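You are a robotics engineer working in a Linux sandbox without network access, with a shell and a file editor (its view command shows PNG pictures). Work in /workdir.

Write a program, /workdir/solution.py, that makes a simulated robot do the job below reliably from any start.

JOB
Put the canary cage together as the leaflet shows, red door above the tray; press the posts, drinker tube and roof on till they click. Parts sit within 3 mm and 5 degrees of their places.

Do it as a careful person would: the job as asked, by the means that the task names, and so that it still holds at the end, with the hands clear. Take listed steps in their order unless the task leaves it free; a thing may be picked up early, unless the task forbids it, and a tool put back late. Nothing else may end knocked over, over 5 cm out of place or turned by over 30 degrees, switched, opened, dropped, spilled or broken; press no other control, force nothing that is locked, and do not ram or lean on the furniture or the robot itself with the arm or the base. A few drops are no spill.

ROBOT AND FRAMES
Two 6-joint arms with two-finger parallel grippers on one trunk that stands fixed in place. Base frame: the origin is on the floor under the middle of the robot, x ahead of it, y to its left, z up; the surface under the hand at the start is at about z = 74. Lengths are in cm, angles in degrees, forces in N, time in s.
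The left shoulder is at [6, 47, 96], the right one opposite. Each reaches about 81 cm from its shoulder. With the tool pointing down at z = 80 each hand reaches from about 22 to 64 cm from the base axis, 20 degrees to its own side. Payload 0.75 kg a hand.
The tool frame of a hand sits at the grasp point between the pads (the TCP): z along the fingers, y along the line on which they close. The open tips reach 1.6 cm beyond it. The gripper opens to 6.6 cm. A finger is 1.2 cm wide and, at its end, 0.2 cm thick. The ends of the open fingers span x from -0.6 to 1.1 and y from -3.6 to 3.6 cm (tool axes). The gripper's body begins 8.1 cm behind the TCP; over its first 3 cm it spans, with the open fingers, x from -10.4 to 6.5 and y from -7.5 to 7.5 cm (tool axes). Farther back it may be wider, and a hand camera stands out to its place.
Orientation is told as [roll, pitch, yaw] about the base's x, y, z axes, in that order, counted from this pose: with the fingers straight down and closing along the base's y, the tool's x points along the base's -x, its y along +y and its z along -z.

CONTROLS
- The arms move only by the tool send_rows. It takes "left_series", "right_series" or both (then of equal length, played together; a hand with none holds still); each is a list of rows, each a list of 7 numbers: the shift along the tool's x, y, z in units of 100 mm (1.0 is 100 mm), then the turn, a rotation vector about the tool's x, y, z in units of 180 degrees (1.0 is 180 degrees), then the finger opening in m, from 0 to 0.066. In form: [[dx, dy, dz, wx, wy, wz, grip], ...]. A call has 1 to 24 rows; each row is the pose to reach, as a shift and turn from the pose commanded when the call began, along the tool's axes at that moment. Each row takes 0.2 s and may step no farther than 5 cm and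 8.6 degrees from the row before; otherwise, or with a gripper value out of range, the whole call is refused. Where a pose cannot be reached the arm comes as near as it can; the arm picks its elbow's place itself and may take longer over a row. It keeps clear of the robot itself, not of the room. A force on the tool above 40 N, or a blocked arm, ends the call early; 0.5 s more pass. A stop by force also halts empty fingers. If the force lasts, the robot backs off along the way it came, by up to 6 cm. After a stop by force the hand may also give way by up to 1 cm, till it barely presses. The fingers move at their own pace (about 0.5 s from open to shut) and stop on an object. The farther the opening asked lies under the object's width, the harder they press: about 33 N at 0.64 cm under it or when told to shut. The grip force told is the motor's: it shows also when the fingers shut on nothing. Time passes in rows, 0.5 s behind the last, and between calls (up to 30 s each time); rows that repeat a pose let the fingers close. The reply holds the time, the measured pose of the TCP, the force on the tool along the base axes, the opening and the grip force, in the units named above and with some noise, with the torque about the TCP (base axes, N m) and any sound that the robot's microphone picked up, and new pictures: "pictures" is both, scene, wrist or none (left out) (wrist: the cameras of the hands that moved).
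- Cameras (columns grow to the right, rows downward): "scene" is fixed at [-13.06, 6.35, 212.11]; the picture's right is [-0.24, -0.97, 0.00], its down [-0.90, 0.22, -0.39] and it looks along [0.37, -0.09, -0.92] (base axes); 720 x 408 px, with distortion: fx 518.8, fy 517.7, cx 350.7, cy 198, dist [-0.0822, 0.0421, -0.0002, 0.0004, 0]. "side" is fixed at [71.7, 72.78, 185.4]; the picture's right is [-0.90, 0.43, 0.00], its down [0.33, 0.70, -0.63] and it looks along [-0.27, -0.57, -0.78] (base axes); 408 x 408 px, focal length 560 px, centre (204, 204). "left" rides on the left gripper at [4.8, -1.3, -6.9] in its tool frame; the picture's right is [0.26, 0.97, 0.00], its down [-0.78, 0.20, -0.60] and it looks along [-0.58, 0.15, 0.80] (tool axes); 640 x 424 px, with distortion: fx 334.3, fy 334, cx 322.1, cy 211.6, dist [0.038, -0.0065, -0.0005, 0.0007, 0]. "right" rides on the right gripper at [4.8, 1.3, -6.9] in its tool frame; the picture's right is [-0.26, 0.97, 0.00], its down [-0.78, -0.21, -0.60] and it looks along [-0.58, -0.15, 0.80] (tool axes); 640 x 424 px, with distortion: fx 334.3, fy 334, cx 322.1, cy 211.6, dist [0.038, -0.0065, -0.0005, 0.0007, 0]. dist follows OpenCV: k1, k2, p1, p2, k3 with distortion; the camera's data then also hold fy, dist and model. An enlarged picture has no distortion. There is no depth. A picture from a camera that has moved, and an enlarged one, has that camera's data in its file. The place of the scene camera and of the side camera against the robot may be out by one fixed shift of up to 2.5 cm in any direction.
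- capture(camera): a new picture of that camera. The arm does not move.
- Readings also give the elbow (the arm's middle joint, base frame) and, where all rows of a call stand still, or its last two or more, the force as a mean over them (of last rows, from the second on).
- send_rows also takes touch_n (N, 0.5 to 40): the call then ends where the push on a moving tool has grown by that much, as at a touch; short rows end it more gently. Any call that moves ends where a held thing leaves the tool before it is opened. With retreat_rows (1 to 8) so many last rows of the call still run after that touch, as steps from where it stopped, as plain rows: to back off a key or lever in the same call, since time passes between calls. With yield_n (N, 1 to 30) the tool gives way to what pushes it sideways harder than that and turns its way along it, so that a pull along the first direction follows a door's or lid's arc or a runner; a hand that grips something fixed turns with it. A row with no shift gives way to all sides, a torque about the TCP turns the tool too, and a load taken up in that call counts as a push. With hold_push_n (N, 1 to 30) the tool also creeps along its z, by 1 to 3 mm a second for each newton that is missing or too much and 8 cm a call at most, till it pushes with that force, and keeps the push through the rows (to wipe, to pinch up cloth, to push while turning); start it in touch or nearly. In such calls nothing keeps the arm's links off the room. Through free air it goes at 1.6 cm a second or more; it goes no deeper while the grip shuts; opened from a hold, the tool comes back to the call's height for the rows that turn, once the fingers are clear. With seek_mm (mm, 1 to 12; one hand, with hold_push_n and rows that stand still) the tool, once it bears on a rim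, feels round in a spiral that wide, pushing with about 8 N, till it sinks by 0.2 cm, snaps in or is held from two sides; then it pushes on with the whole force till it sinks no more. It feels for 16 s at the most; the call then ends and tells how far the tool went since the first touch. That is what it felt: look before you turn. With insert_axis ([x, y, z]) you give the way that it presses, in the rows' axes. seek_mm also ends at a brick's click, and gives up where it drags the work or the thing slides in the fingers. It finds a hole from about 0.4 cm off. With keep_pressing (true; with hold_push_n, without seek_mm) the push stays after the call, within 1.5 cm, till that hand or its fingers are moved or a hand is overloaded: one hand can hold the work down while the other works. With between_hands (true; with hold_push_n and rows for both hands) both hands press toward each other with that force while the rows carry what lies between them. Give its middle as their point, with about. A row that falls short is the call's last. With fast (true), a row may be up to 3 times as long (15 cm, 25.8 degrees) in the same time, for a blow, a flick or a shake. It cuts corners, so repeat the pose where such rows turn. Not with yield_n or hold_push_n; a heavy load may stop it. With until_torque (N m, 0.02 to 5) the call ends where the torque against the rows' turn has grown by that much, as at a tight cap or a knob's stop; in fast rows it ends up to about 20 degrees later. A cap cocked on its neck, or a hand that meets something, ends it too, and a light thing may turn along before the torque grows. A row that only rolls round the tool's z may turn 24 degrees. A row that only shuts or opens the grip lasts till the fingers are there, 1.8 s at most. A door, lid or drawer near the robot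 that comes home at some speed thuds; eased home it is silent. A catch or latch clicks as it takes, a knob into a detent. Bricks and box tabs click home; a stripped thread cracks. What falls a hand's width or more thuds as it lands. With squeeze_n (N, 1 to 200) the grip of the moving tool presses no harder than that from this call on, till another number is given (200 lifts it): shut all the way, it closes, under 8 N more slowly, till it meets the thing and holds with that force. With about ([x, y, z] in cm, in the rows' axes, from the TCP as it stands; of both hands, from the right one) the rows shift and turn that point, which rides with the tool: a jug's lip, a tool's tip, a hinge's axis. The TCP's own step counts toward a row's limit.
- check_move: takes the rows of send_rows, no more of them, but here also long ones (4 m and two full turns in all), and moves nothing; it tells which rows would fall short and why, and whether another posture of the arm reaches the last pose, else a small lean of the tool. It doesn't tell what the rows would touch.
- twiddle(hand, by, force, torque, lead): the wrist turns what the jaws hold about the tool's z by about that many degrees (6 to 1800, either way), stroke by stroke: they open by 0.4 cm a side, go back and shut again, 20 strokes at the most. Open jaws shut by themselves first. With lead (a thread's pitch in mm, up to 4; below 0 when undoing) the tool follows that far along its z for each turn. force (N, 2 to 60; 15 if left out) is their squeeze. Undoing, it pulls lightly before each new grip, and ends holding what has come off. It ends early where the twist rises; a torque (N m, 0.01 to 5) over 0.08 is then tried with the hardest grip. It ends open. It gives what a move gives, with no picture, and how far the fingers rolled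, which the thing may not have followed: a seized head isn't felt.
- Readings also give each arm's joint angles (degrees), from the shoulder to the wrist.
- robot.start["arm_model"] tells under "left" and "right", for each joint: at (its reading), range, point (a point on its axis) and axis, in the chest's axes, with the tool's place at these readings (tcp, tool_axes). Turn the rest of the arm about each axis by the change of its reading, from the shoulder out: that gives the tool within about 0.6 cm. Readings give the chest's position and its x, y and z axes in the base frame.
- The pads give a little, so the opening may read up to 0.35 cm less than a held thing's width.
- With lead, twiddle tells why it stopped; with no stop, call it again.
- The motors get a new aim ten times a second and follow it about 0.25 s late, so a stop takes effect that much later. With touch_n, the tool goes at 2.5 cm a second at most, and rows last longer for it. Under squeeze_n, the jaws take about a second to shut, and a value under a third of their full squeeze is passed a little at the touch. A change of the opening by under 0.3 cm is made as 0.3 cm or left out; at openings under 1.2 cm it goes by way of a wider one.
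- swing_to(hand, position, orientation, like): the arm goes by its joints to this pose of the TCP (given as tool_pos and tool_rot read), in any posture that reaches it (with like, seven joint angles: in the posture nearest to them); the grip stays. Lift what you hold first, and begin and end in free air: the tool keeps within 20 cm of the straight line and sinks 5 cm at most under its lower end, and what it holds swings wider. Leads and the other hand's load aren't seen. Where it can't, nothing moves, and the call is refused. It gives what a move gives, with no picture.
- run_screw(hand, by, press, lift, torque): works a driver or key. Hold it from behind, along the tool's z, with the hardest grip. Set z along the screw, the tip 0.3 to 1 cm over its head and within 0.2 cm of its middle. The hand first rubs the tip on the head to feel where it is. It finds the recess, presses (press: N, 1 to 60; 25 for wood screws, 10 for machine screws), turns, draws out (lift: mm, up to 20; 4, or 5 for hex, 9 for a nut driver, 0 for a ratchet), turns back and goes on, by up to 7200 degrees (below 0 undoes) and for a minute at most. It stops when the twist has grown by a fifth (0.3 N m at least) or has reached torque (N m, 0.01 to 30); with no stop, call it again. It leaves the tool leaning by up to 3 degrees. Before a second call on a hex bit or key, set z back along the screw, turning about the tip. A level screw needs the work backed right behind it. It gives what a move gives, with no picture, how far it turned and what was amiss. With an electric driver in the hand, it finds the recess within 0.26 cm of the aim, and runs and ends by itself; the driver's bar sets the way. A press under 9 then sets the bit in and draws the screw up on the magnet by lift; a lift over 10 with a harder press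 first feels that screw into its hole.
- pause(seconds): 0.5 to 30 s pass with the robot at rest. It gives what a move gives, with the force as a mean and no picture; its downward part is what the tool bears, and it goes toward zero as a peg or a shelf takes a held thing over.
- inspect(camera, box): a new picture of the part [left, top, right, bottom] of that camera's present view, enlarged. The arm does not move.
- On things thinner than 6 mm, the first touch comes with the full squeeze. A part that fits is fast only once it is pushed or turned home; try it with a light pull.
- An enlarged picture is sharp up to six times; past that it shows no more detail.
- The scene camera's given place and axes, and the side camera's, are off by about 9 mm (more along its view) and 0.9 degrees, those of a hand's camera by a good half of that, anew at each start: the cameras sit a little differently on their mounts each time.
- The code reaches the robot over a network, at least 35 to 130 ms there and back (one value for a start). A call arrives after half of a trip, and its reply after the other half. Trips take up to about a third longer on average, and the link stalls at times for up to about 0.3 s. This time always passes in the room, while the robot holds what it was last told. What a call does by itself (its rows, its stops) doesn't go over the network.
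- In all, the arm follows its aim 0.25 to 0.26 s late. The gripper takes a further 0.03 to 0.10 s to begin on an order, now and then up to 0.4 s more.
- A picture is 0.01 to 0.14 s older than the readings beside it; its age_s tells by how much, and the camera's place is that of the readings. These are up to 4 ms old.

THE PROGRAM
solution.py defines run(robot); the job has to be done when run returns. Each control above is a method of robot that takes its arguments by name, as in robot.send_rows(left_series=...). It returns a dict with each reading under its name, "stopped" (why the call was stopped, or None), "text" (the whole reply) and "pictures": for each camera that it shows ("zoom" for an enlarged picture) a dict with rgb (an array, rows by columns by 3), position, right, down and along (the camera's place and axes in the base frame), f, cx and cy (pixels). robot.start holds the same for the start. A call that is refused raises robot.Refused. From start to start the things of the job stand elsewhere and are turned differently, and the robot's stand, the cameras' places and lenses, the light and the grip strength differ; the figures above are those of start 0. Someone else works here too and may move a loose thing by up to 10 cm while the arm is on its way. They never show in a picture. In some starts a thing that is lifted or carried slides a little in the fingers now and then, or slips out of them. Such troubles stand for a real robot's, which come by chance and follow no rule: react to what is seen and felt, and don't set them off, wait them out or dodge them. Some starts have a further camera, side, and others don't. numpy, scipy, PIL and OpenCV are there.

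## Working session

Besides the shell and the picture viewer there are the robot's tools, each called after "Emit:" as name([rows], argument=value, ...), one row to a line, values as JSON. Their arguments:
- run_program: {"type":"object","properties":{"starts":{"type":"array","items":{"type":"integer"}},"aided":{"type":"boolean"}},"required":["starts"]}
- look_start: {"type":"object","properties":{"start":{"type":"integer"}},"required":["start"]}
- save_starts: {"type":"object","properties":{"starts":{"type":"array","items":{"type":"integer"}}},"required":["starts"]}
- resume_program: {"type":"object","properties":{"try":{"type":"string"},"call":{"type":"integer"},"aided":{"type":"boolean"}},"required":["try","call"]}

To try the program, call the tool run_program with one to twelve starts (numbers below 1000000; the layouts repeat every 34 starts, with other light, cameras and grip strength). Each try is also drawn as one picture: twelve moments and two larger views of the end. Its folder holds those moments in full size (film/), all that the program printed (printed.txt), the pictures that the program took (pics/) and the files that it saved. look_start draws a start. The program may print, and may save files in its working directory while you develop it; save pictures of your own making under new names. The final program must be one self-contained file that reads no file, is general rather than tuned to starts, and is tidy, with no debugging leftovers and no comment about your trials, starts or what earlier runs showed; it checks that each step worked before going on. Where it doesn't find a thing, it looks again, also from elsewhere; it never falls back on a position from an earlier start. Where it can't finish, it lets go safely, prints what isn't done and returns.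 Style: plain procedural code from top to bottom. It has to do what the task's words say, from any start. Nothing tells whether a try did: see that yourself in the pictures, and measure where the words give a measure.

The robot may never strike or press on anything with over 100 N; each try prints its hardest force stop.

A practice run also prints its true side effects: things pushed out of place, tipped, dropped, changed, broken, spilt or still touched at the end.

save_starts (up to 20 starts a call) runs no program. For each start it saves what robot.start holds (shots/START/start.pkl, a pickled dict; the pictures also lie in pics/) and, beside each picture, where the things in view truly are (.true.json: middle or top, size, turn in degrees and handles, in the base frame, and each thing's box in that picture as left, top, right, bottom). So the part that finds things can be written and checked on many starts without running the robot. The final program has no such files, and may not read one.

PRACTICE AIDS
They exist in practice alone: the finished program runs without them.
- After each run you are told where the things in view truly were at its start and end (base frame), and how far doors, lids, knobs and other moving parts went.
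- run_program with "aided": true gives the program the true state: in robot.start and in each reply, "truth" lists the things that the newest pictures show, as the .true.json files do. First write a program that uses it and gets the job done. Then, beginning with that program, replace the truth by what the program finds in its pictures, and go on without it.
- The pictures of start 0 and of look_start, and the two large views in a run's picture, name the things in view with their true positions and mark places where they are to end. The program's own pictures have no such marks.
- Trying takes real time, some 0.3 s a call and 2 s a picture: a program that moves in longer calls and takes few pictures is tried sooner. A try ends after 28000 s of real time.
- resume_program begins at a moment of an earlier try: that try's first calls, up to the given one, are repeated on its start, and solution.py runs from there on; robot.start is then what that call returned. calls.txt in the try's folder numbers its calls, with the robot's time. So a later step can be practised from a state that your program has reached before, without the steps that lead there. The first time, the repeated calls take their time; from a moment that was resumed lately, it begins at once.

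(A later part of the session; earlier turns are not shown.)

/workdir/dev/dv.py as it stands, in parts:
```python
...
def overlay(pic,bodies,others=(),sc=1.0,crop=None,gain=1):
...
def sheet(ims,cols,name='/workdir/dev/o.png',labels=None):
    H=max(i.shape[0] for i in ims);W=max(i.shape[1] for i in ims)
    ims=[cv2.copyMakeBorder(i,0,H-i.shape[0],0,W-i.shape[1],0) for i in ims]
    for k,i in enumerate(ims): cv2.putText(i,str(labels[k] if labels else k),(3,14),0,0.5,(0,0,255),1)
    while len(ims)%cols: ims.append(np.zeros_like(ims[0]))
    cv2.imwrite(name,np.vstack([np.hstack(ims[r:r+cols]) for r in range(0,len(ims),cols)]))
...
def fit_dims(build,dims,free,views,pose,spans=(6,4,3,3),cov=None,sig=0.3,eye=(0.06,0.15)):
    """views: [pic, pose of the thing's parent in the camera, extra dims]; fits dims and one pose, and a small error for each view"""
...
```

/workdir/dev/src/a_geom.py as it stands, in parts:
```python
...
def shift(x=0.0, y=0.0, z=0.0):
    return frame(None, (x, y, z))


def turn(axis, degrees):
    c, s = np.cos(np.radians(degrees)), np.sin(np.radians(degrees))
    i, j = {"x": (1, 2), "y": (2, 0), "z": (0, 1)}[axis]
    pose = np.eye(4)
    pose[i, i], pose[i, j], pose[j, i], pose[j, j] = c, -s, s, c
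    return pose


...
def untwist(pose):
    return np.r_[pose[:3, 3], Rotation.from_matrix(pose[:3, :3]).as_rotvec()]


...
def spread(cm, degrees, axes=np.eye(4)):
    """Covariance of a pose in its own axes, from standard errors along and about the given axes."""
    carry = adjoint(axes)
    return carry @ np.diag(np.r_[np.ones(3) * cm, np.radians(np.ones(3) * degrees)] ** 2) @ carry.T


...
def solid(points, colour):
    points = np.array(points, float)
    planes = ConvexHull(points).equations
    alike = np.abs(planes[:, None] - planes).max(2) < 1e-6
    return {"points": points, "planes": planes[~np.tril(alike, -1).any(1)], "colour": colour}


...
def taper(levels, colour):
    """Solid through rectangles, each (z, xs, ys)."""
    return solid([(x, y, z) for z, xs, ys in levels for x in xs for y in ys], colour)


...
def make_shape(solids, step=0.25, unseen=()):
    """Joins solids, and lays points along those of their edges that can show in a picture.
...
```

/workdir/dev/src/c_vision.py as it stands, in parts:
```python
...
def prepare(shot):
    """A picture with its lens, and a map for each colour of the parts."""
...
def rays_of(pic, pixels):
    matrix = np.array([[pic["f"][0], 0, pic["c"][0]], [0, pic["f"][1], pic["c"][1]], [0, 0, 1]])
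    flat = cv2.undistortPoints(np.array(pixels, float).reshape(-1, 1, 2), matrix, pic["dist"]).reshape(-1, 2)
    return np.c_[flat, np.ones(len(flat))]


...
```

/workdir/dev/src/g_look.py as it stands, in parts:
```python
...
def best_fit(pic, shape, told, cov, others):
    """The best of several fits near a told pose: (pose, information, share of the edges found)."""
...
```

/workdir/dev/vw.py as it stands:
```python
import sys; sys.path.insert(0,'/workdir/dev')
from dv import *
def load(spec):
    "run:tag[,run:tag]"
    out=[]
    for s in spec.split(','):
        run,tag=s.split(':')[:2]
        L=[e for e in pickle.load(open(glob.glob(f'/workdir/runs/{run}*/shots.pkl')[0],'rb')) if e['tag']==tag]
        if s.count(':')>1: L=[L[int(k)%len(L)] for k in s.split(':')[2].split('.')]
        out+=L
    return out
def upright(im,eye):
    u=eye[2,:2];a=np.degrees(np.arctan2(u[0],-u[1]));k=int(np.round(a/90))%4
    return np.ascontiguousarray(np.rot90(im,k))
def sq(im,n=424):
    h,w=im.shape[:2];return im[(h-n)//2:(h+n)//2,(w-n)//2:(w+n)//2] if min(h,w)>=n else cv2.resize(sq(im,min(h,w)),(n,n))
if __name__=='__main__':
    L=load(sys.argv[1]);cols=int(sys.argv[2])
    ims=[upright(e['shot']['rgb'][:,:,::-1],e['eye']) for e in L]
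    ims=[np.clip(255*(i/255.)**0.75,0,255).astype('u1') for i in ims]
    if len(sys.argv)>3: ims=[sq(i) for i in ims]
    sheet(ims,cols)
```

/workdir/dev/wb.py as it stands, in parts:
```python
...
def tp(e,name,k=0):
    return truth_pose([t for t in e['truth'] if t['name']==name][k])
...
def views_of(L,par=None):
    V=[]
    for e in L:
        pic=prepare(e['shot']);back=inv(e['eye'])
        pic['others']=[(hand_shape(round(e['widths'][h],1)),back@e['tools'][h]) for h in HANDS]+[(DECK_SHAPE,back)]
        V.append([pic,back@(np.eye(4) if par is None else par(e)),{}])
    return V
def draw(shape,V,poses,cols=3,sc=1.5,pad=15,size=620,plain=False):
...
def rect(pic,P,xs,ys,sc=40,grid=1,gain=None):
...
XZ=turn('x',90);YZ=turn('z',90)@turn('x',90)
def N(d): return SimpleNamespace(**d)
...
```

View /workdir/dev/o.png

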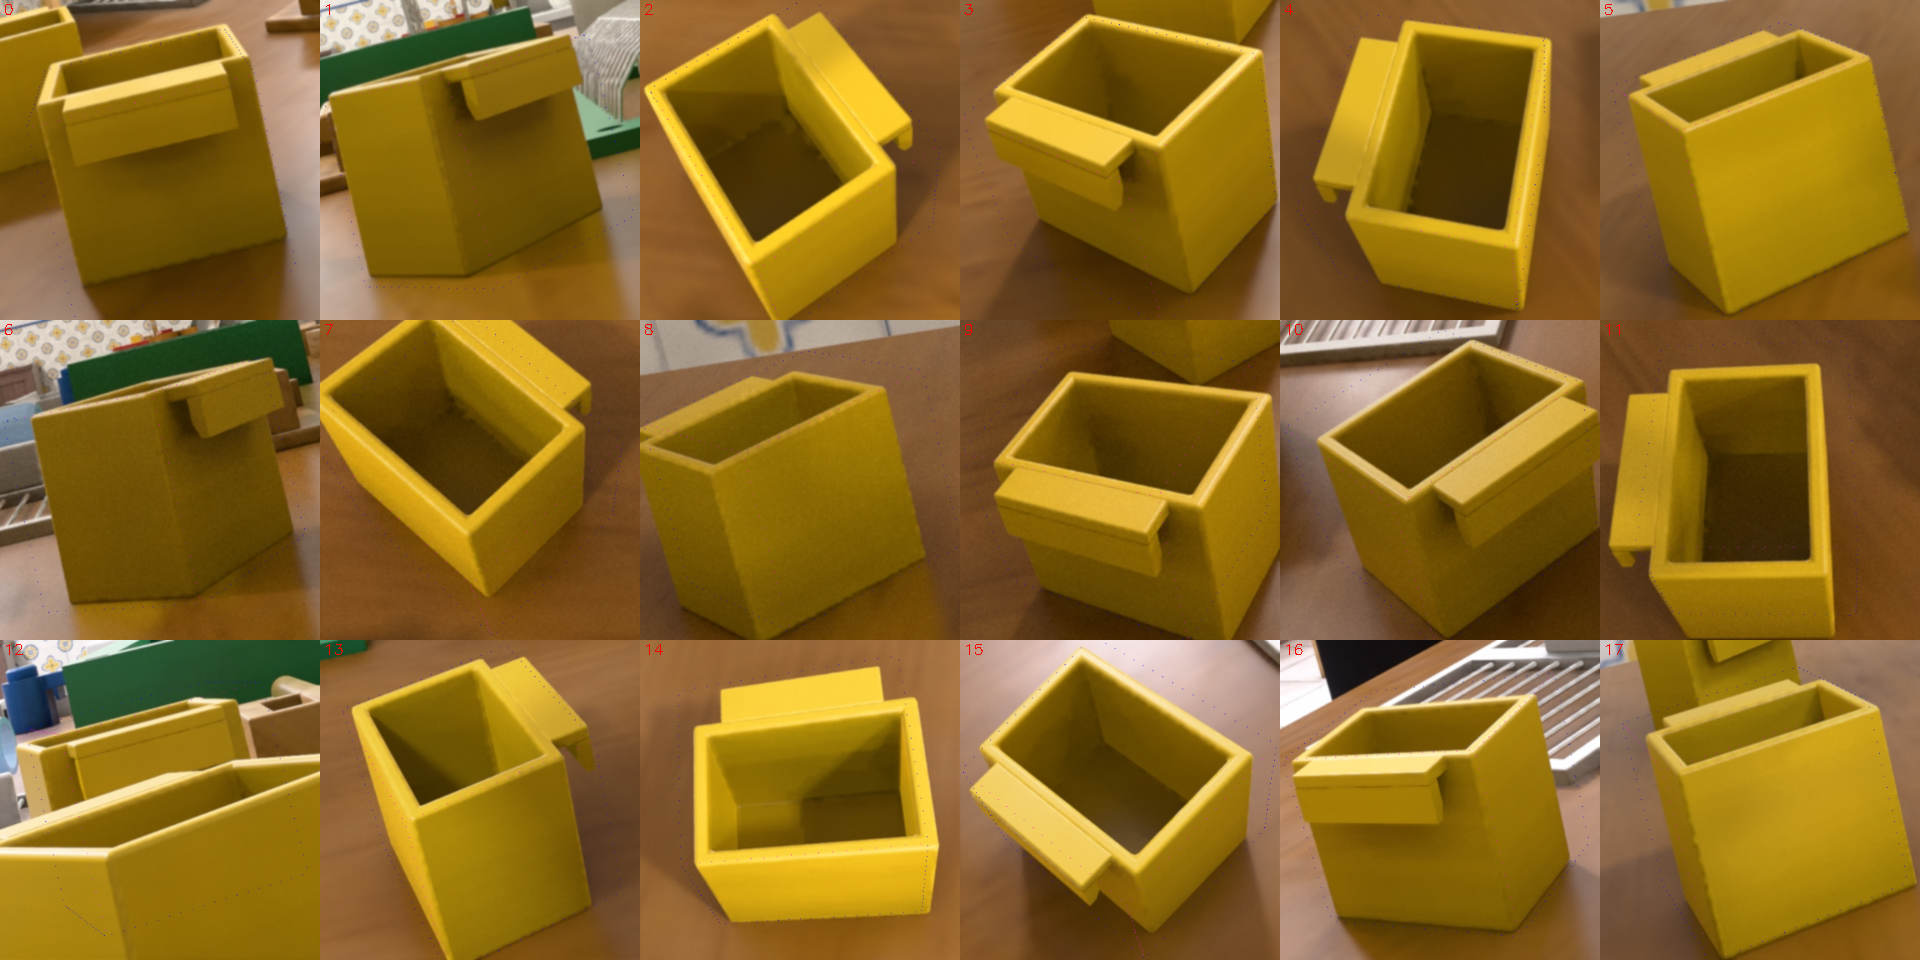

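```bash
cd /workdir/dev; cat > m_feeder.py <<'E'
from wb import *
def build(d):
    d=N(d);Y=YELLOW
    S=[box((-2.2,2.2),(-2,d.y),(0,d.b),Y),box((-2.2,2.2),(-2,-2+d.w),(0,4),Y),box((-2.2,2.2),(d.y-d.w,d.y),(0,4),Y)]
    S+=[box((s*2.2,s*(2.2-d.w)),(-2,d.y),(0,4),Y) for s in(-1,1)]
    S+=[box((-d.hx,d.hx),(d.y,d.ye),(d.p0,d.p1),Y),taper([(d.p0,(-d.hx,d.hx),(d.li,d.ye)),(d.z1,(-d.hx,d.hx),(d.li,d.ye)),(d.z0,(-d.hx,d.hx),(d.lb,d.ye))],Y)]
    return make_shape(S,.12)
D=dict(y=1.,b=.3,w=.3,hx=1.5,ye=1.95,p0=3.75,p1=3.99,li=1.65,z1=3.2,z0=2.95,lb=1.85)
L=load('013_start0:feeder,013_start24:feeder,013_start7:feeder');L.pop(12)
V=views_of(L,lambda e:tp(e,'seed feeder'))
for v in V: v[1]=best_fit(v[0],build(D),v[1],spread(.3,1),v[0]['others'])[0]
if __name__=='__main__':
    D,P,C=fit_dims(build,D,list(D),V,np.eye(4),spans=(12,10,7,5,4),eye=(.1,.5),cov=spread(.1,.5),sig=.2)
    print(untwist(P));draw(build(D),V,C,6,size=320)
    pickle.dump((D,C),open('/tmp/feeder.pkl','wb'))
E
python3 m_feeder.py;  cat > t.py <<'E'
from m_feeder import *
D,C=pickle.load(open('/tmp/feeder.pkl','rb'))
ims=[]
for k in (1,6,12,3,9,15,2,11):
    s=np.sign(inv(C[k])[0,3])
    ims.append(rect(V[k][0],C[k]@shift(x=s*D['hx'])@YZ,(0.4,2.6),(2.4,4.4),sc=180,grid=.2))
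sheet(ims,4)
E
python3 t.py
```

```text
y=1.172(0.003) b=0.300(0.200) w=0.260(0.002) hx=1.612(0.003) ye=2.013(0.004) p0=3.741(0.016) p1=4.001(0.004) li=1.687(0.012) z1=3.217(0.042) z0=2.875(0.007) lb=1.852(0.025) shares [0.28 0.36 0.66 0.5  0.71 0.64 0.25 0.55 0.46 0.43 0.25 0.53 0.61 0.84 0.41 0.33 0.53]
[-0.07 -0.11 -0.07 -0.    0.   -0.  ]
```

View /workdir/dev/o.png

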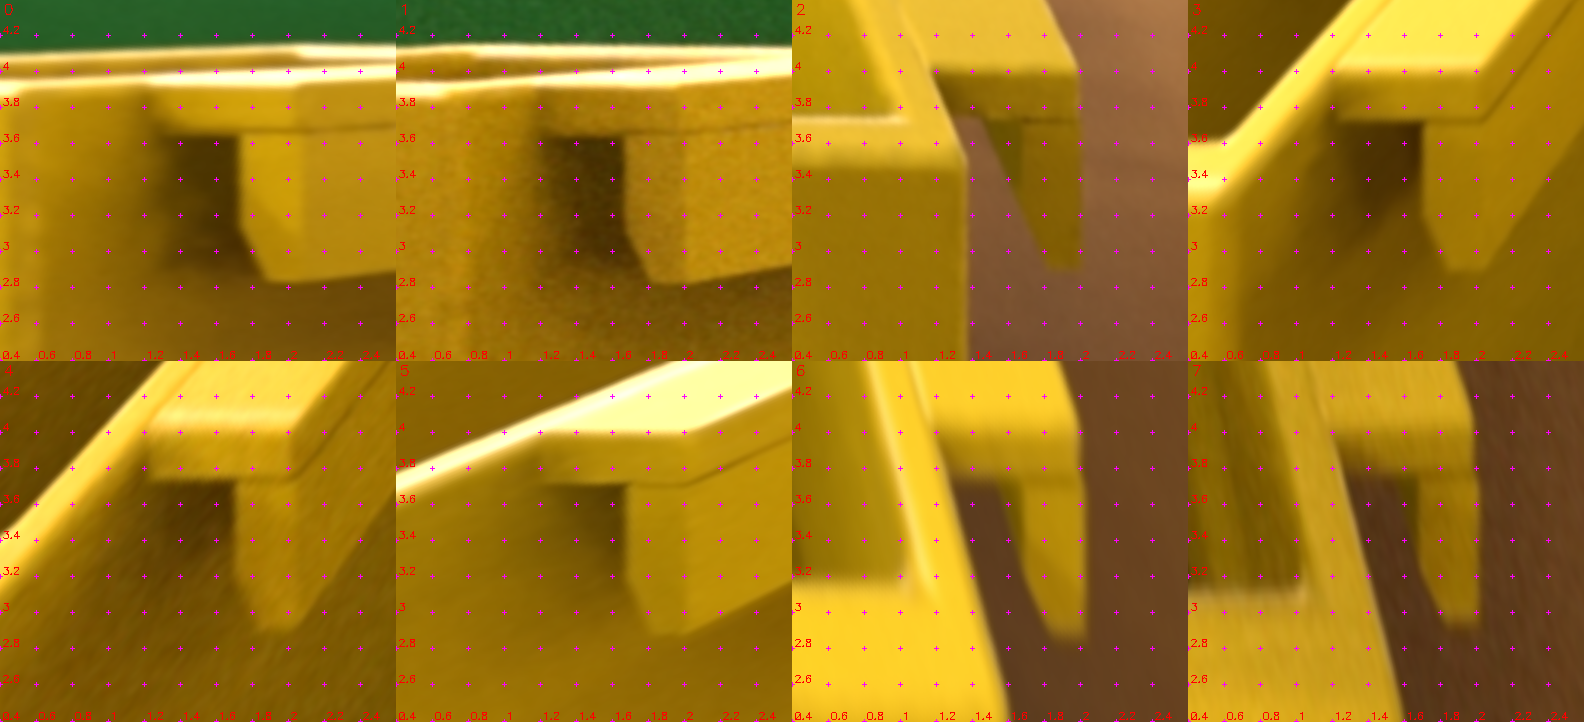

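```bash
cd /workdir/dev; cat > t.py <<'E'
from wb import *
L=load('013_start24:foot')
ims=[]
for e in L:
    V=views_of([e]);pic=V[0][0];P=V[0][1]@tp(e,'drinker foot')
    print(inv(P)[:3,3])
    ims.append(upright(sq(overlay(pic,[],gain=1.5)),e['eye']))
    ims.append(rect(pic,P@YZ,(-3.2,3.2),(-.5,5),sc=66,grid=.5))
sheet(ims,4)
E
python3 t.py
```

```text
[12.82  0.72 13.03]
[-15.95  -7.36  16.68]
[ 4.25 12.12 13.1 ]
[-22.86  20.51   6.33]
[ 12.96 -11.93  17.22]
[-0.27 -1.33 18.7 ]
```

View /workdir/dev/o.png

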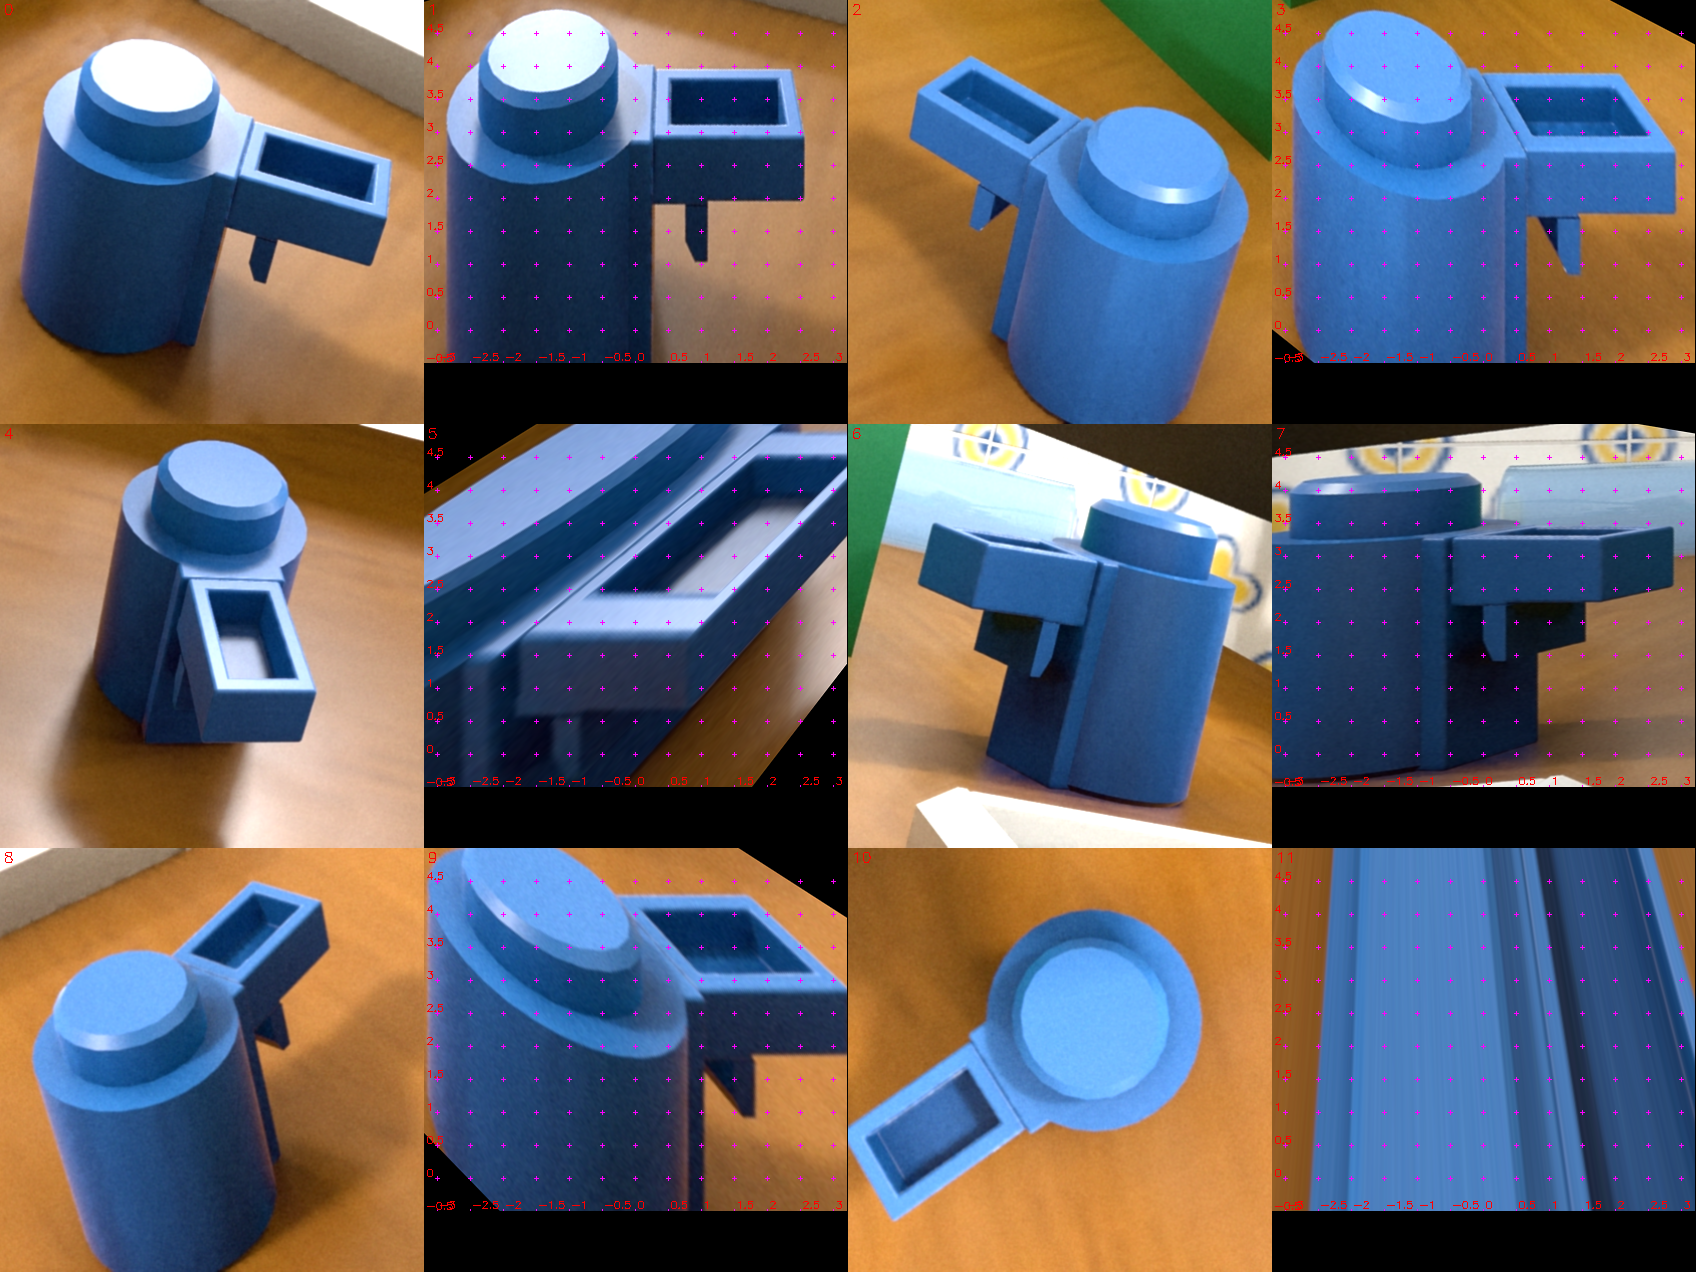

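```bash
cd /workdir/dev; cat > m_foot.py <<'E'
from wb import *
def build(d):
    d=N(d);B=BLUE
    S=[rod([(0,1.5),(d.h,1.5)],B,sides=24),rod([(d.h,d.r),(d.z1,d.r),(4.2,d.r2)],B,sides=20),box((-d.px,d.px),(1,d.py),(0,d.h),B),
       box((-d.tx,d.tx),(d.py,3.8),(d.t0,d.t0+.25),B),box((-d.tx,d.tx),(d.py,d.py+d.w),(d.t0,d.t1),B),box((-d.tx,d.tx),(3.8-d.w,3.8),(d.t0,d.t1),B)]
    S+=[box((s*d.tx,s*(d.tx-d.w)),(d.py,3.8),(d.t0,d.t1),B) for s in(-1,1)]
    S+=[taper([(d.t0,(-d.hx,d.hx),(d.li,d.ye)),(d.l1,(-d.hx,d.hx),(d.li,d.ye)),(d.l0,(-d.hx,d.hx),(d.lb,d.ye))],B)]
    return make_shape(S,.1)
D=dict(h=3.35,r=1.05,z1=4.05,r2=.9,px=.8,py=1.6,tx=.7,t0=2.4,t1=3.36,w=.2,hx=.69,li=2.1,ye=2.4,l1=1.9,l0=1.6,lb=2.25)
L=load('013_start24:foot')
V=views_of(L,lambda e:tp(e,'drinker foot')@shift(y=-1.15))
for v in V: v[1]=best_fit(v[0],build(D),v[1],spread(.3,1),v[0]['others'])[0]
if __name__=='__main__':
    D,P,C=fit_dims(build,D,list(D),V,np.eye(4),spans=(12,10,7,5,4),eye=(.1,.5),cov=spread(.1,.5),sig=.2)
    print(untwist(P));draw(build(D),V,C,3,size=500)
    pickle.dump((D,C),open('/tmp/foot.pkl','wb'))
E
python3 m_foot.py; cp o.png o1.png; python3 vw.py 013_start0:tube,013_start24:tube,013_start7:tube,013_start0:cuttle,013_start24:cuttle,013_start7:cuttle 6 s; python3 - <<'E'
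import cv2
i=cv2.imread('/workdir/dev/o.png');cv2.imwrite('/workdir/dev/o.png',cv2.resize(i,None,fx=.72,fy=.72,interpolation=cv2.INTER_AREA))
E
```

```text
h=3.387(0.006) r=1.054(0.003) z1=4.052(0.007) r2=0.913(0.004) px=0.795(0.006) py=1.610(0.004) tx=0.695(0.003) t0=2.437(0.008) t1=3.370(0.007) w=0.241(0.004) hx=0.714(0.008) li=2.087(0.011) ye=2.413(0.010) l1=1.867(0.030) l0=1.579(0.014) lb=2.316(0.039) shares [0.53 0.75 0.52 0.63 0.61 0.8 ]
[ 0.01 -0.02  0.01 -0.    0.    0.  ]
```

View /workdir/dev/o.png

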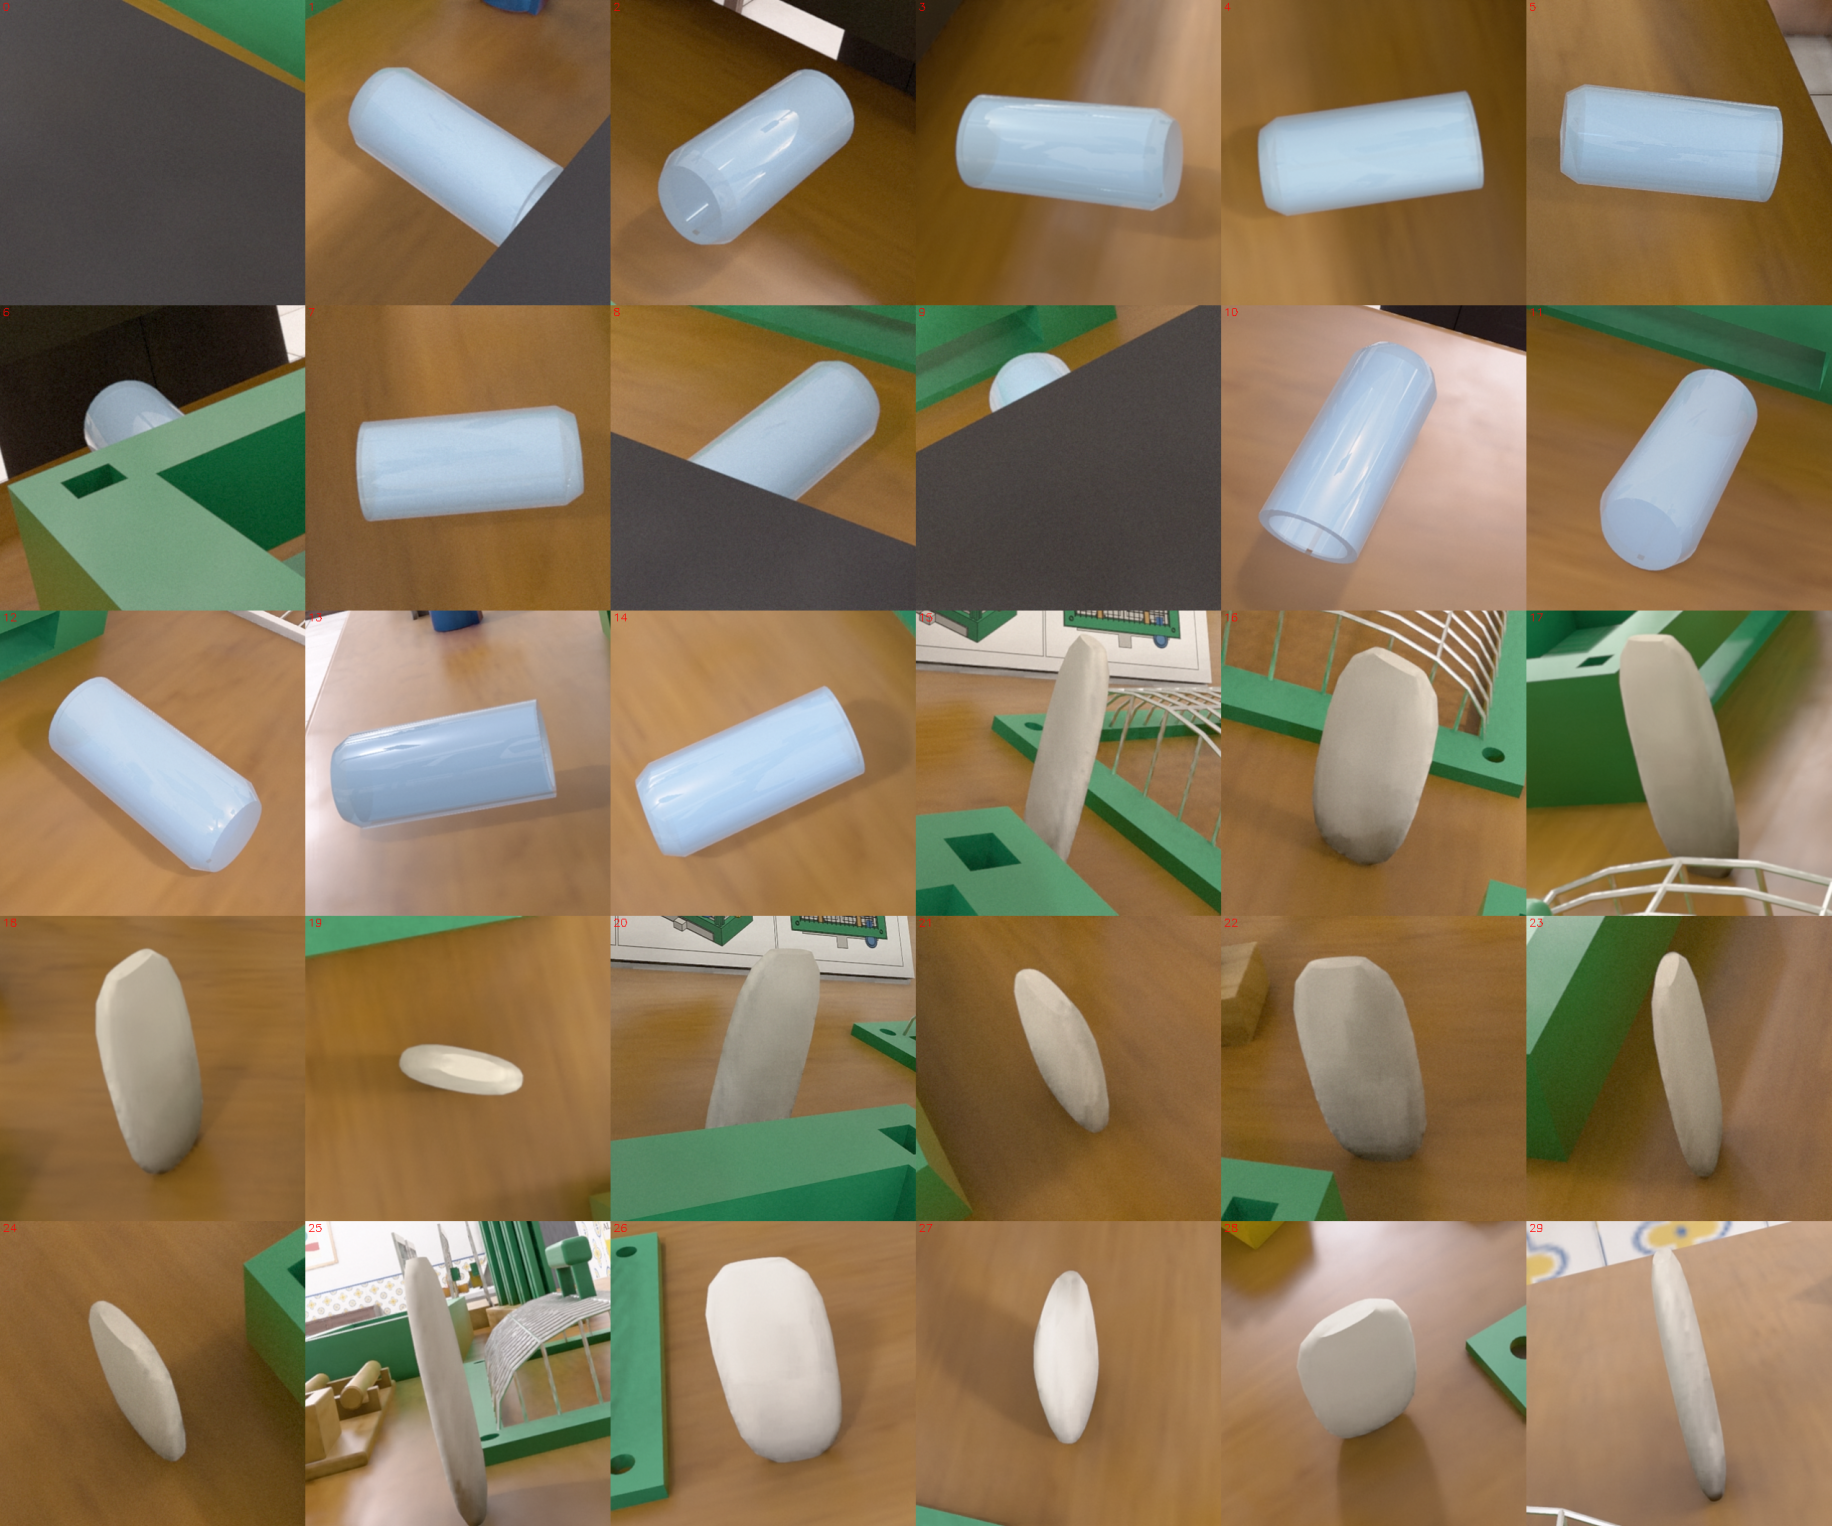

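```bash
cd /workdir/dev; cat > m_tube.py <<'E'
from wb import *
def build(d):
    d=N(d)
    return make_shape([rod([(0,d.r),(d.z1,d.r),(d.l,d.r2)],PALE,sides=24)],.15)
D=dict(r=1.3,z1=5.6,l=6.,r2=1.)
L=load('013_start0:tube:2.3.4,013_start24:tube:0.2,013_start7:tube')
V=views_of(L)
for v in V:
    pic=v[0];m=(pic['tints'][PALE]>.5).astype('u1');n,lab,st,ce=cv2.connectedComponentsWithStats(m)
    k=1+np.argmax(st[1:,4]*np.exp(-norm(ce[1:]-pic['size']/2,axis=1)/100));eye=inv(v[1]);r=eye[:3,:3]@rays_of(pic,ce[k])[0];p=eye[:3,3]+r*(75.3-eye[2,3])/r[2]
    F=[best_fit(pic,build(D),v[1]@shift(*p)@turn('z',a)@turn('y',90)@shift(z=-3),spread((.05,.3,.3),(10,.5,.1),shift(z=3)),pic['others']) for a in range(0,360,20)]
    f=max(F,key=lambda f:f[2]);v[1]=f[0];print(np.round([f[2] for f in F],2),(eye@f[0])[:3,3])
D,P,C=fit_dims(build,D,list(D),V,np.eye(4),spans=(12,10,7,5,4),eye=(.1,.5),cov=spread(.01,.05),sig=.3)
draw(build(D),V,C,5,size=380)
E
python3 m_tube.py; cp o.png o1.png; cat > m_cuttle.py <<'E'
from wb import *
def build(d):
    Z=[0,.4,1.1,2.2,3.5];R=[d[f'r{k}'] for k in range(4)]+[1.6];T=[d[f't{k}'] for k in range(4)]+[.5]
    a=np.arange(12)*np.pi/6
    return make_shape([solid([(r*np.cos(b),t*np.sin(b),3.5+s*(3.5-z)) for z,r,t in zip(Z,R,T) for b in a for s in(-1,1)],WHITE)],.15)
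D=dict(r0=.6,r1=1.05,r2=1.35,r3=1.55,t0=.2,t1=.33,t2=.42,t3=.48)
L=load('013_start0:cuttle:1.3.4,013_start24:cuttle:1.2.3.4,013_start7:cuttle')
V=views_of(L,lambda e:tp(e,'cuttlebone'))
for v in V: v[1]=best_fit(v[0],build(D),v[1],spread(.3,(1,1,2)),v[0]['others'])[0]
D,P,C=fit_dims(build,D,list(D),V,np.eye(4),spans=(12,10,7,5,4),eye=(.1,.5),cov=spread(.01,.05),sig=.1)
draw(build(D),V,C,6,size=316)
a,b=cv2.imread('o1.png'),cv2.imread('o.png');W=max(a.shape[1],b.shape[1]);cv2.imwrite('o.png',np.vstack([np.pad(i,((0,0),(0,W-i.shape[1]),(0,0))) for i in(a,b)]))
E
python3 m_cuttle.py
```

```text
[0.29 0.28 0.2  0.17 0.02 0.07 0.07 0.11 0.25 0.28 0.23 0.03 0.01 0.01 0.01 0.12 0.29 0.28] [20.07 -2.59 75.36]
[0.23 0.24 0.11 0.1  0.02 0.02 0.03 0.1  0.2  0.2  0.17 0.1  0.05 0.01 0.01 0.1  0.28 0.25] [19.96 -2.42 75.3 ]
[0.25 0.19 0.05 0.   0.   0.   0.04 0.22 0.22 0.22 0.07 0.05 0.04 0.   0.   0.   0.04 0.25] [20.03 -2.79 75.3 ]
[0.42 0.41 0.09 0.03 0.02 0.08 0.13 0.21 0.32 0.34 0.13 0.1  0.03 0.03 0.08 0.12 0.15 0.42] [ 22.69 -10.31  75.32]
[0.23 0.1  0.04 0.01 0.   0.   0.05 0.13 0.2  0.2  0.2  0.06 0.01 0.   0.01 0.06 0.08 0.24] [ 23.   -10.38  75.35]
[0.29 0.29 0.08 0.   0.   0.   0.07 0.11 0.27 0.28 0.08 0.01 0.   0.   0.   0.1  0.29 0.29] [27.94 -5.32 75.34]
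[0.26 0.11 0.01 0.01 0.01 0.   0.   0.21 0.25 0.25 0.21 0.15 0.01 0.01 0.   0.   0.13 0.26] [28.43 -5.05 75.35]
[0.14 0.07 0.07 0.02 0.   0.01 0.21 0.24 0.25 0.26 0.25 0.07 0.07 0.02 0.02 0.02 0.13 0.15] [33.83 -5.76 75.34]
[0.44 0.2  0.15 0.13 0.04 0.05 0.15 0.47 0.46 0.45 0.45 0.14 0.04 0.06 0.1  0.13 0.42 0.44] [33.5  -5.94 75.35]
[0.24 0.06 0.06 0.   0.   0.04 0.07 0.26 0.29 0.29 0.32 0.08 0.   0.   0.06 0.08 0.18 0.24] [33.57 -6.03 75.31]
r=1.386(0.002) z1=5.644(0.015) l=6.121(0.009) r2=1.108(0.005) shares [0.6  0.43 0.33 0.44 0.23 0.3  0.32 0.35 0.44 0.56]
r0=0.818(0.006) r1=1.182(0.005) r2=1.448(0.004) r3=1.568(0.004) t0=0.264(0.003) t1=0.365(0.005) t2=0.456(0.005) t3=0.497(0.006) shares [0.73 0.67 0.45 0.58 0.71 0.56 0.59 0.3  0.81 0.61 0.46 0.41]/workdir/dev/src/a_geom.py:153: RuntimeWarning: invalid value encountered in scalar divide
  rest = np.r_[along[k], na[k], nb[k], s["colour"], norm(q - p) / count]
```

View /workdir/dev/o.png

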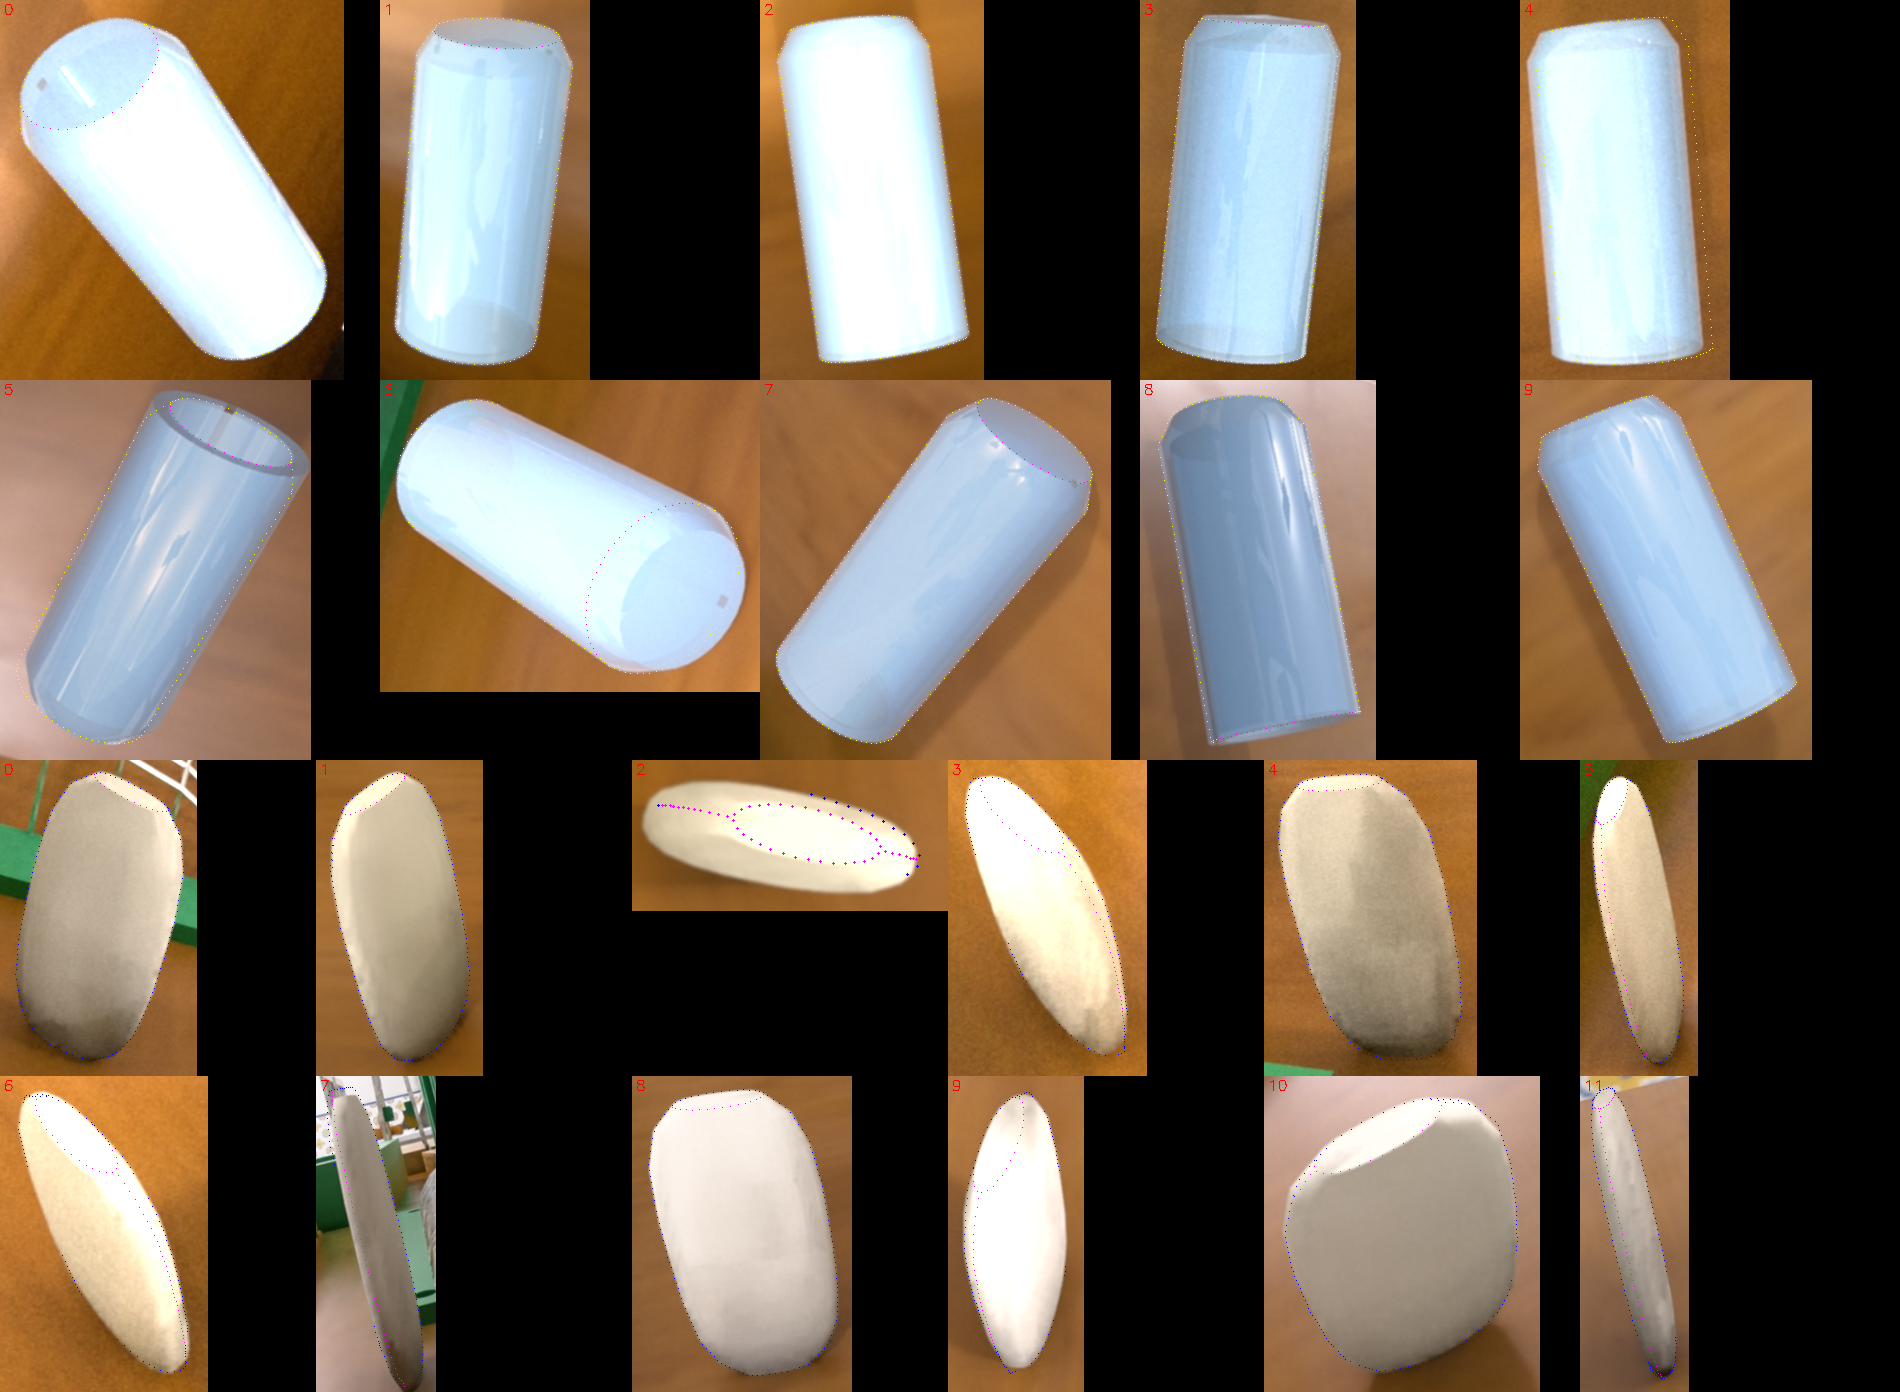

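```bash
cd /workdir/dev; cat > m_panel.py <<'E'
from wb import *
def frame_of(w,d):
    W=WHITE
    return [box((s*w,s*(w-d.s)),(-.2,.2),(d.b,13.9),W) for s in(-1,1)]+[box((-w,w),(-.2,.2),(d.t,13.9),W),box((-w,w),(-.2,.2),(d.b,d.u),W)]
D=dict(s=1.,t=13,b=.4,u=1)
def par(name,k=0):
    off={'door panel':-.6,'clip panel':-.75,'end panel':0}[name]
    def f(e):
        t=[t for t in e['truth'] if t['name']==name][k]
        return shift(*t['centre'])@turn('z',t['yaw'])@shift(y=off,z=-6.95)
    return f
def prefit(V,w):
    for v in V:
        sh=make_shape(frame_of(w,N(D)),.25);v[0]['others']=v[0]['others']+[(make_shape([box((-14,14),(-9,9),(-.6,1.9),WOOD)]),v[1])]
        F=[best_fit(v[0],sh,v[1]@shift(z=7)@turn('x',a)@shift(z=-7),spread(.25,(.7,.5,.5),shift(z=7)),v[0]['others']) for a in(-2.5,2.5)]
        print(np.round([f[2] for f in F],2),end=' ');v[1]=max(F,key=lambda f:f[2])[0]
if __name__=='__main__':
    name=sys.argv[1];w=5.5 if name=='end panel' else 9.5
    L=load(sys.argv[2]);V=views_of(L,par(name,int(sys.argv[3]) if len(sys.argv)>3 else 0))
    for v in V: print(inv(v[1])[:3,3])
    prefit(V,w)
    sheet([rect(v[0],v[1]@XZ,(-w-.5,w+.5),(0,14.5),sc=31) for v in V],3 if w>6 else 5)
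E
python3 m_panel.py 'door panel' 013_start0:door,013_start24:door,013_start7:door
```

```text
[-26.31  11.17  11.  ]
[-12.51 -31.13  20.8 ]
[ 26.34 -10.2   10.89]
[-25.98 -10.57  10.59]
[-1.9  -0.14 29.87]
[33.76  0.7  20.64]
[-28.58  -1.    10.96]
[-0.53 10.46 27.57]
[27.09 -8.83 10.51]
[0.31 0.3 ] [0.27 0.31] [0.37 0.22] [0.36 0.23] [0.73 0.67] [0.48 0.39] [0.3  0.33] [0.21 0.14] [0.37 0.3 ] 
```

```bash
cd /workdir/dev; cat > t.py <<'E'
from m_panel import *
L=load('013_start0:rack,013_start24:rack,013_start7:rack,013_start0:clip,013_start24:clip,013_start7:clip')
for i,e in enumerate(L): print(i,inv(inv(e['eye'])@par('door panel')(e))[:3,3])
for s in(0,7,24):
    e=load(f'013_start{s}:rack')[0];B=inv(par('door panel')(e))
    print([(B@par(*n)(e))[:3,3] for n in(('clip panel',),('end panel',0),('end panel',1))])
sheet([cv2.resize(upright(sq(overlay(prepare(e['shot']),[],gain=1.2)),e['eye']),(320,320)) for e in L[:18]],6)
E
python3 t.py
```

```text
0 [10.28  8.68 39.42]
1 [-32.88  10.65  11.42]
2 [-13.99  -8.14  39.72]
3 [-32.35 -16.41  11.86]
4 [ 38.46 -17.72  12.77]
5 [-32.91 -16.46  11.89]
6 [ 32.87 -15.8   11.9 ]
7 [ 13.04 -32.73  20.31]
8 [-13.11 -35.21  11.97]
9 [-1.25  0.66 43.15]
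10 [42.55 15.78 25.85]
11 [ 26.11 -25.82  11.95]
12 [-35.94  -4.25  11.93]
13 [  1.92 -35.44  20.22]
14 [-0.22  0.78 43.01]
15 [41.45 -0.2  12.64]
16 [-14.72  17.56   9.63]
17 [-11.63 -25.83  19.86]
18 [31.65 -8.62 11.56]
19 [-31.34  -9.78  11.69]
20 [31.54 -8.68 11.46]
21 [-0.87  5.71 33.35]
22 [-26.25   2.03  11.28]
23 [-0.23  5.93 33.2 ]
24 [31.47 -7.84 11.98]
[array([0.05, 4.45, 0.  ]), array([-7.2 , -5.03,  0.  ]), array([ 7.2 , -5.18,  0.  ])]
[array([0.04, 4.36, 0.  ]), array([-7.21, -5.19,  0.  ]), array([ 7.22, -5.23,  0.  ])]
[array([0.01, 4.4 , 0.  ]), array([-7.22, -5.18,  0.  ]), array([ 7.22, -5.14,  0.  ])]
```

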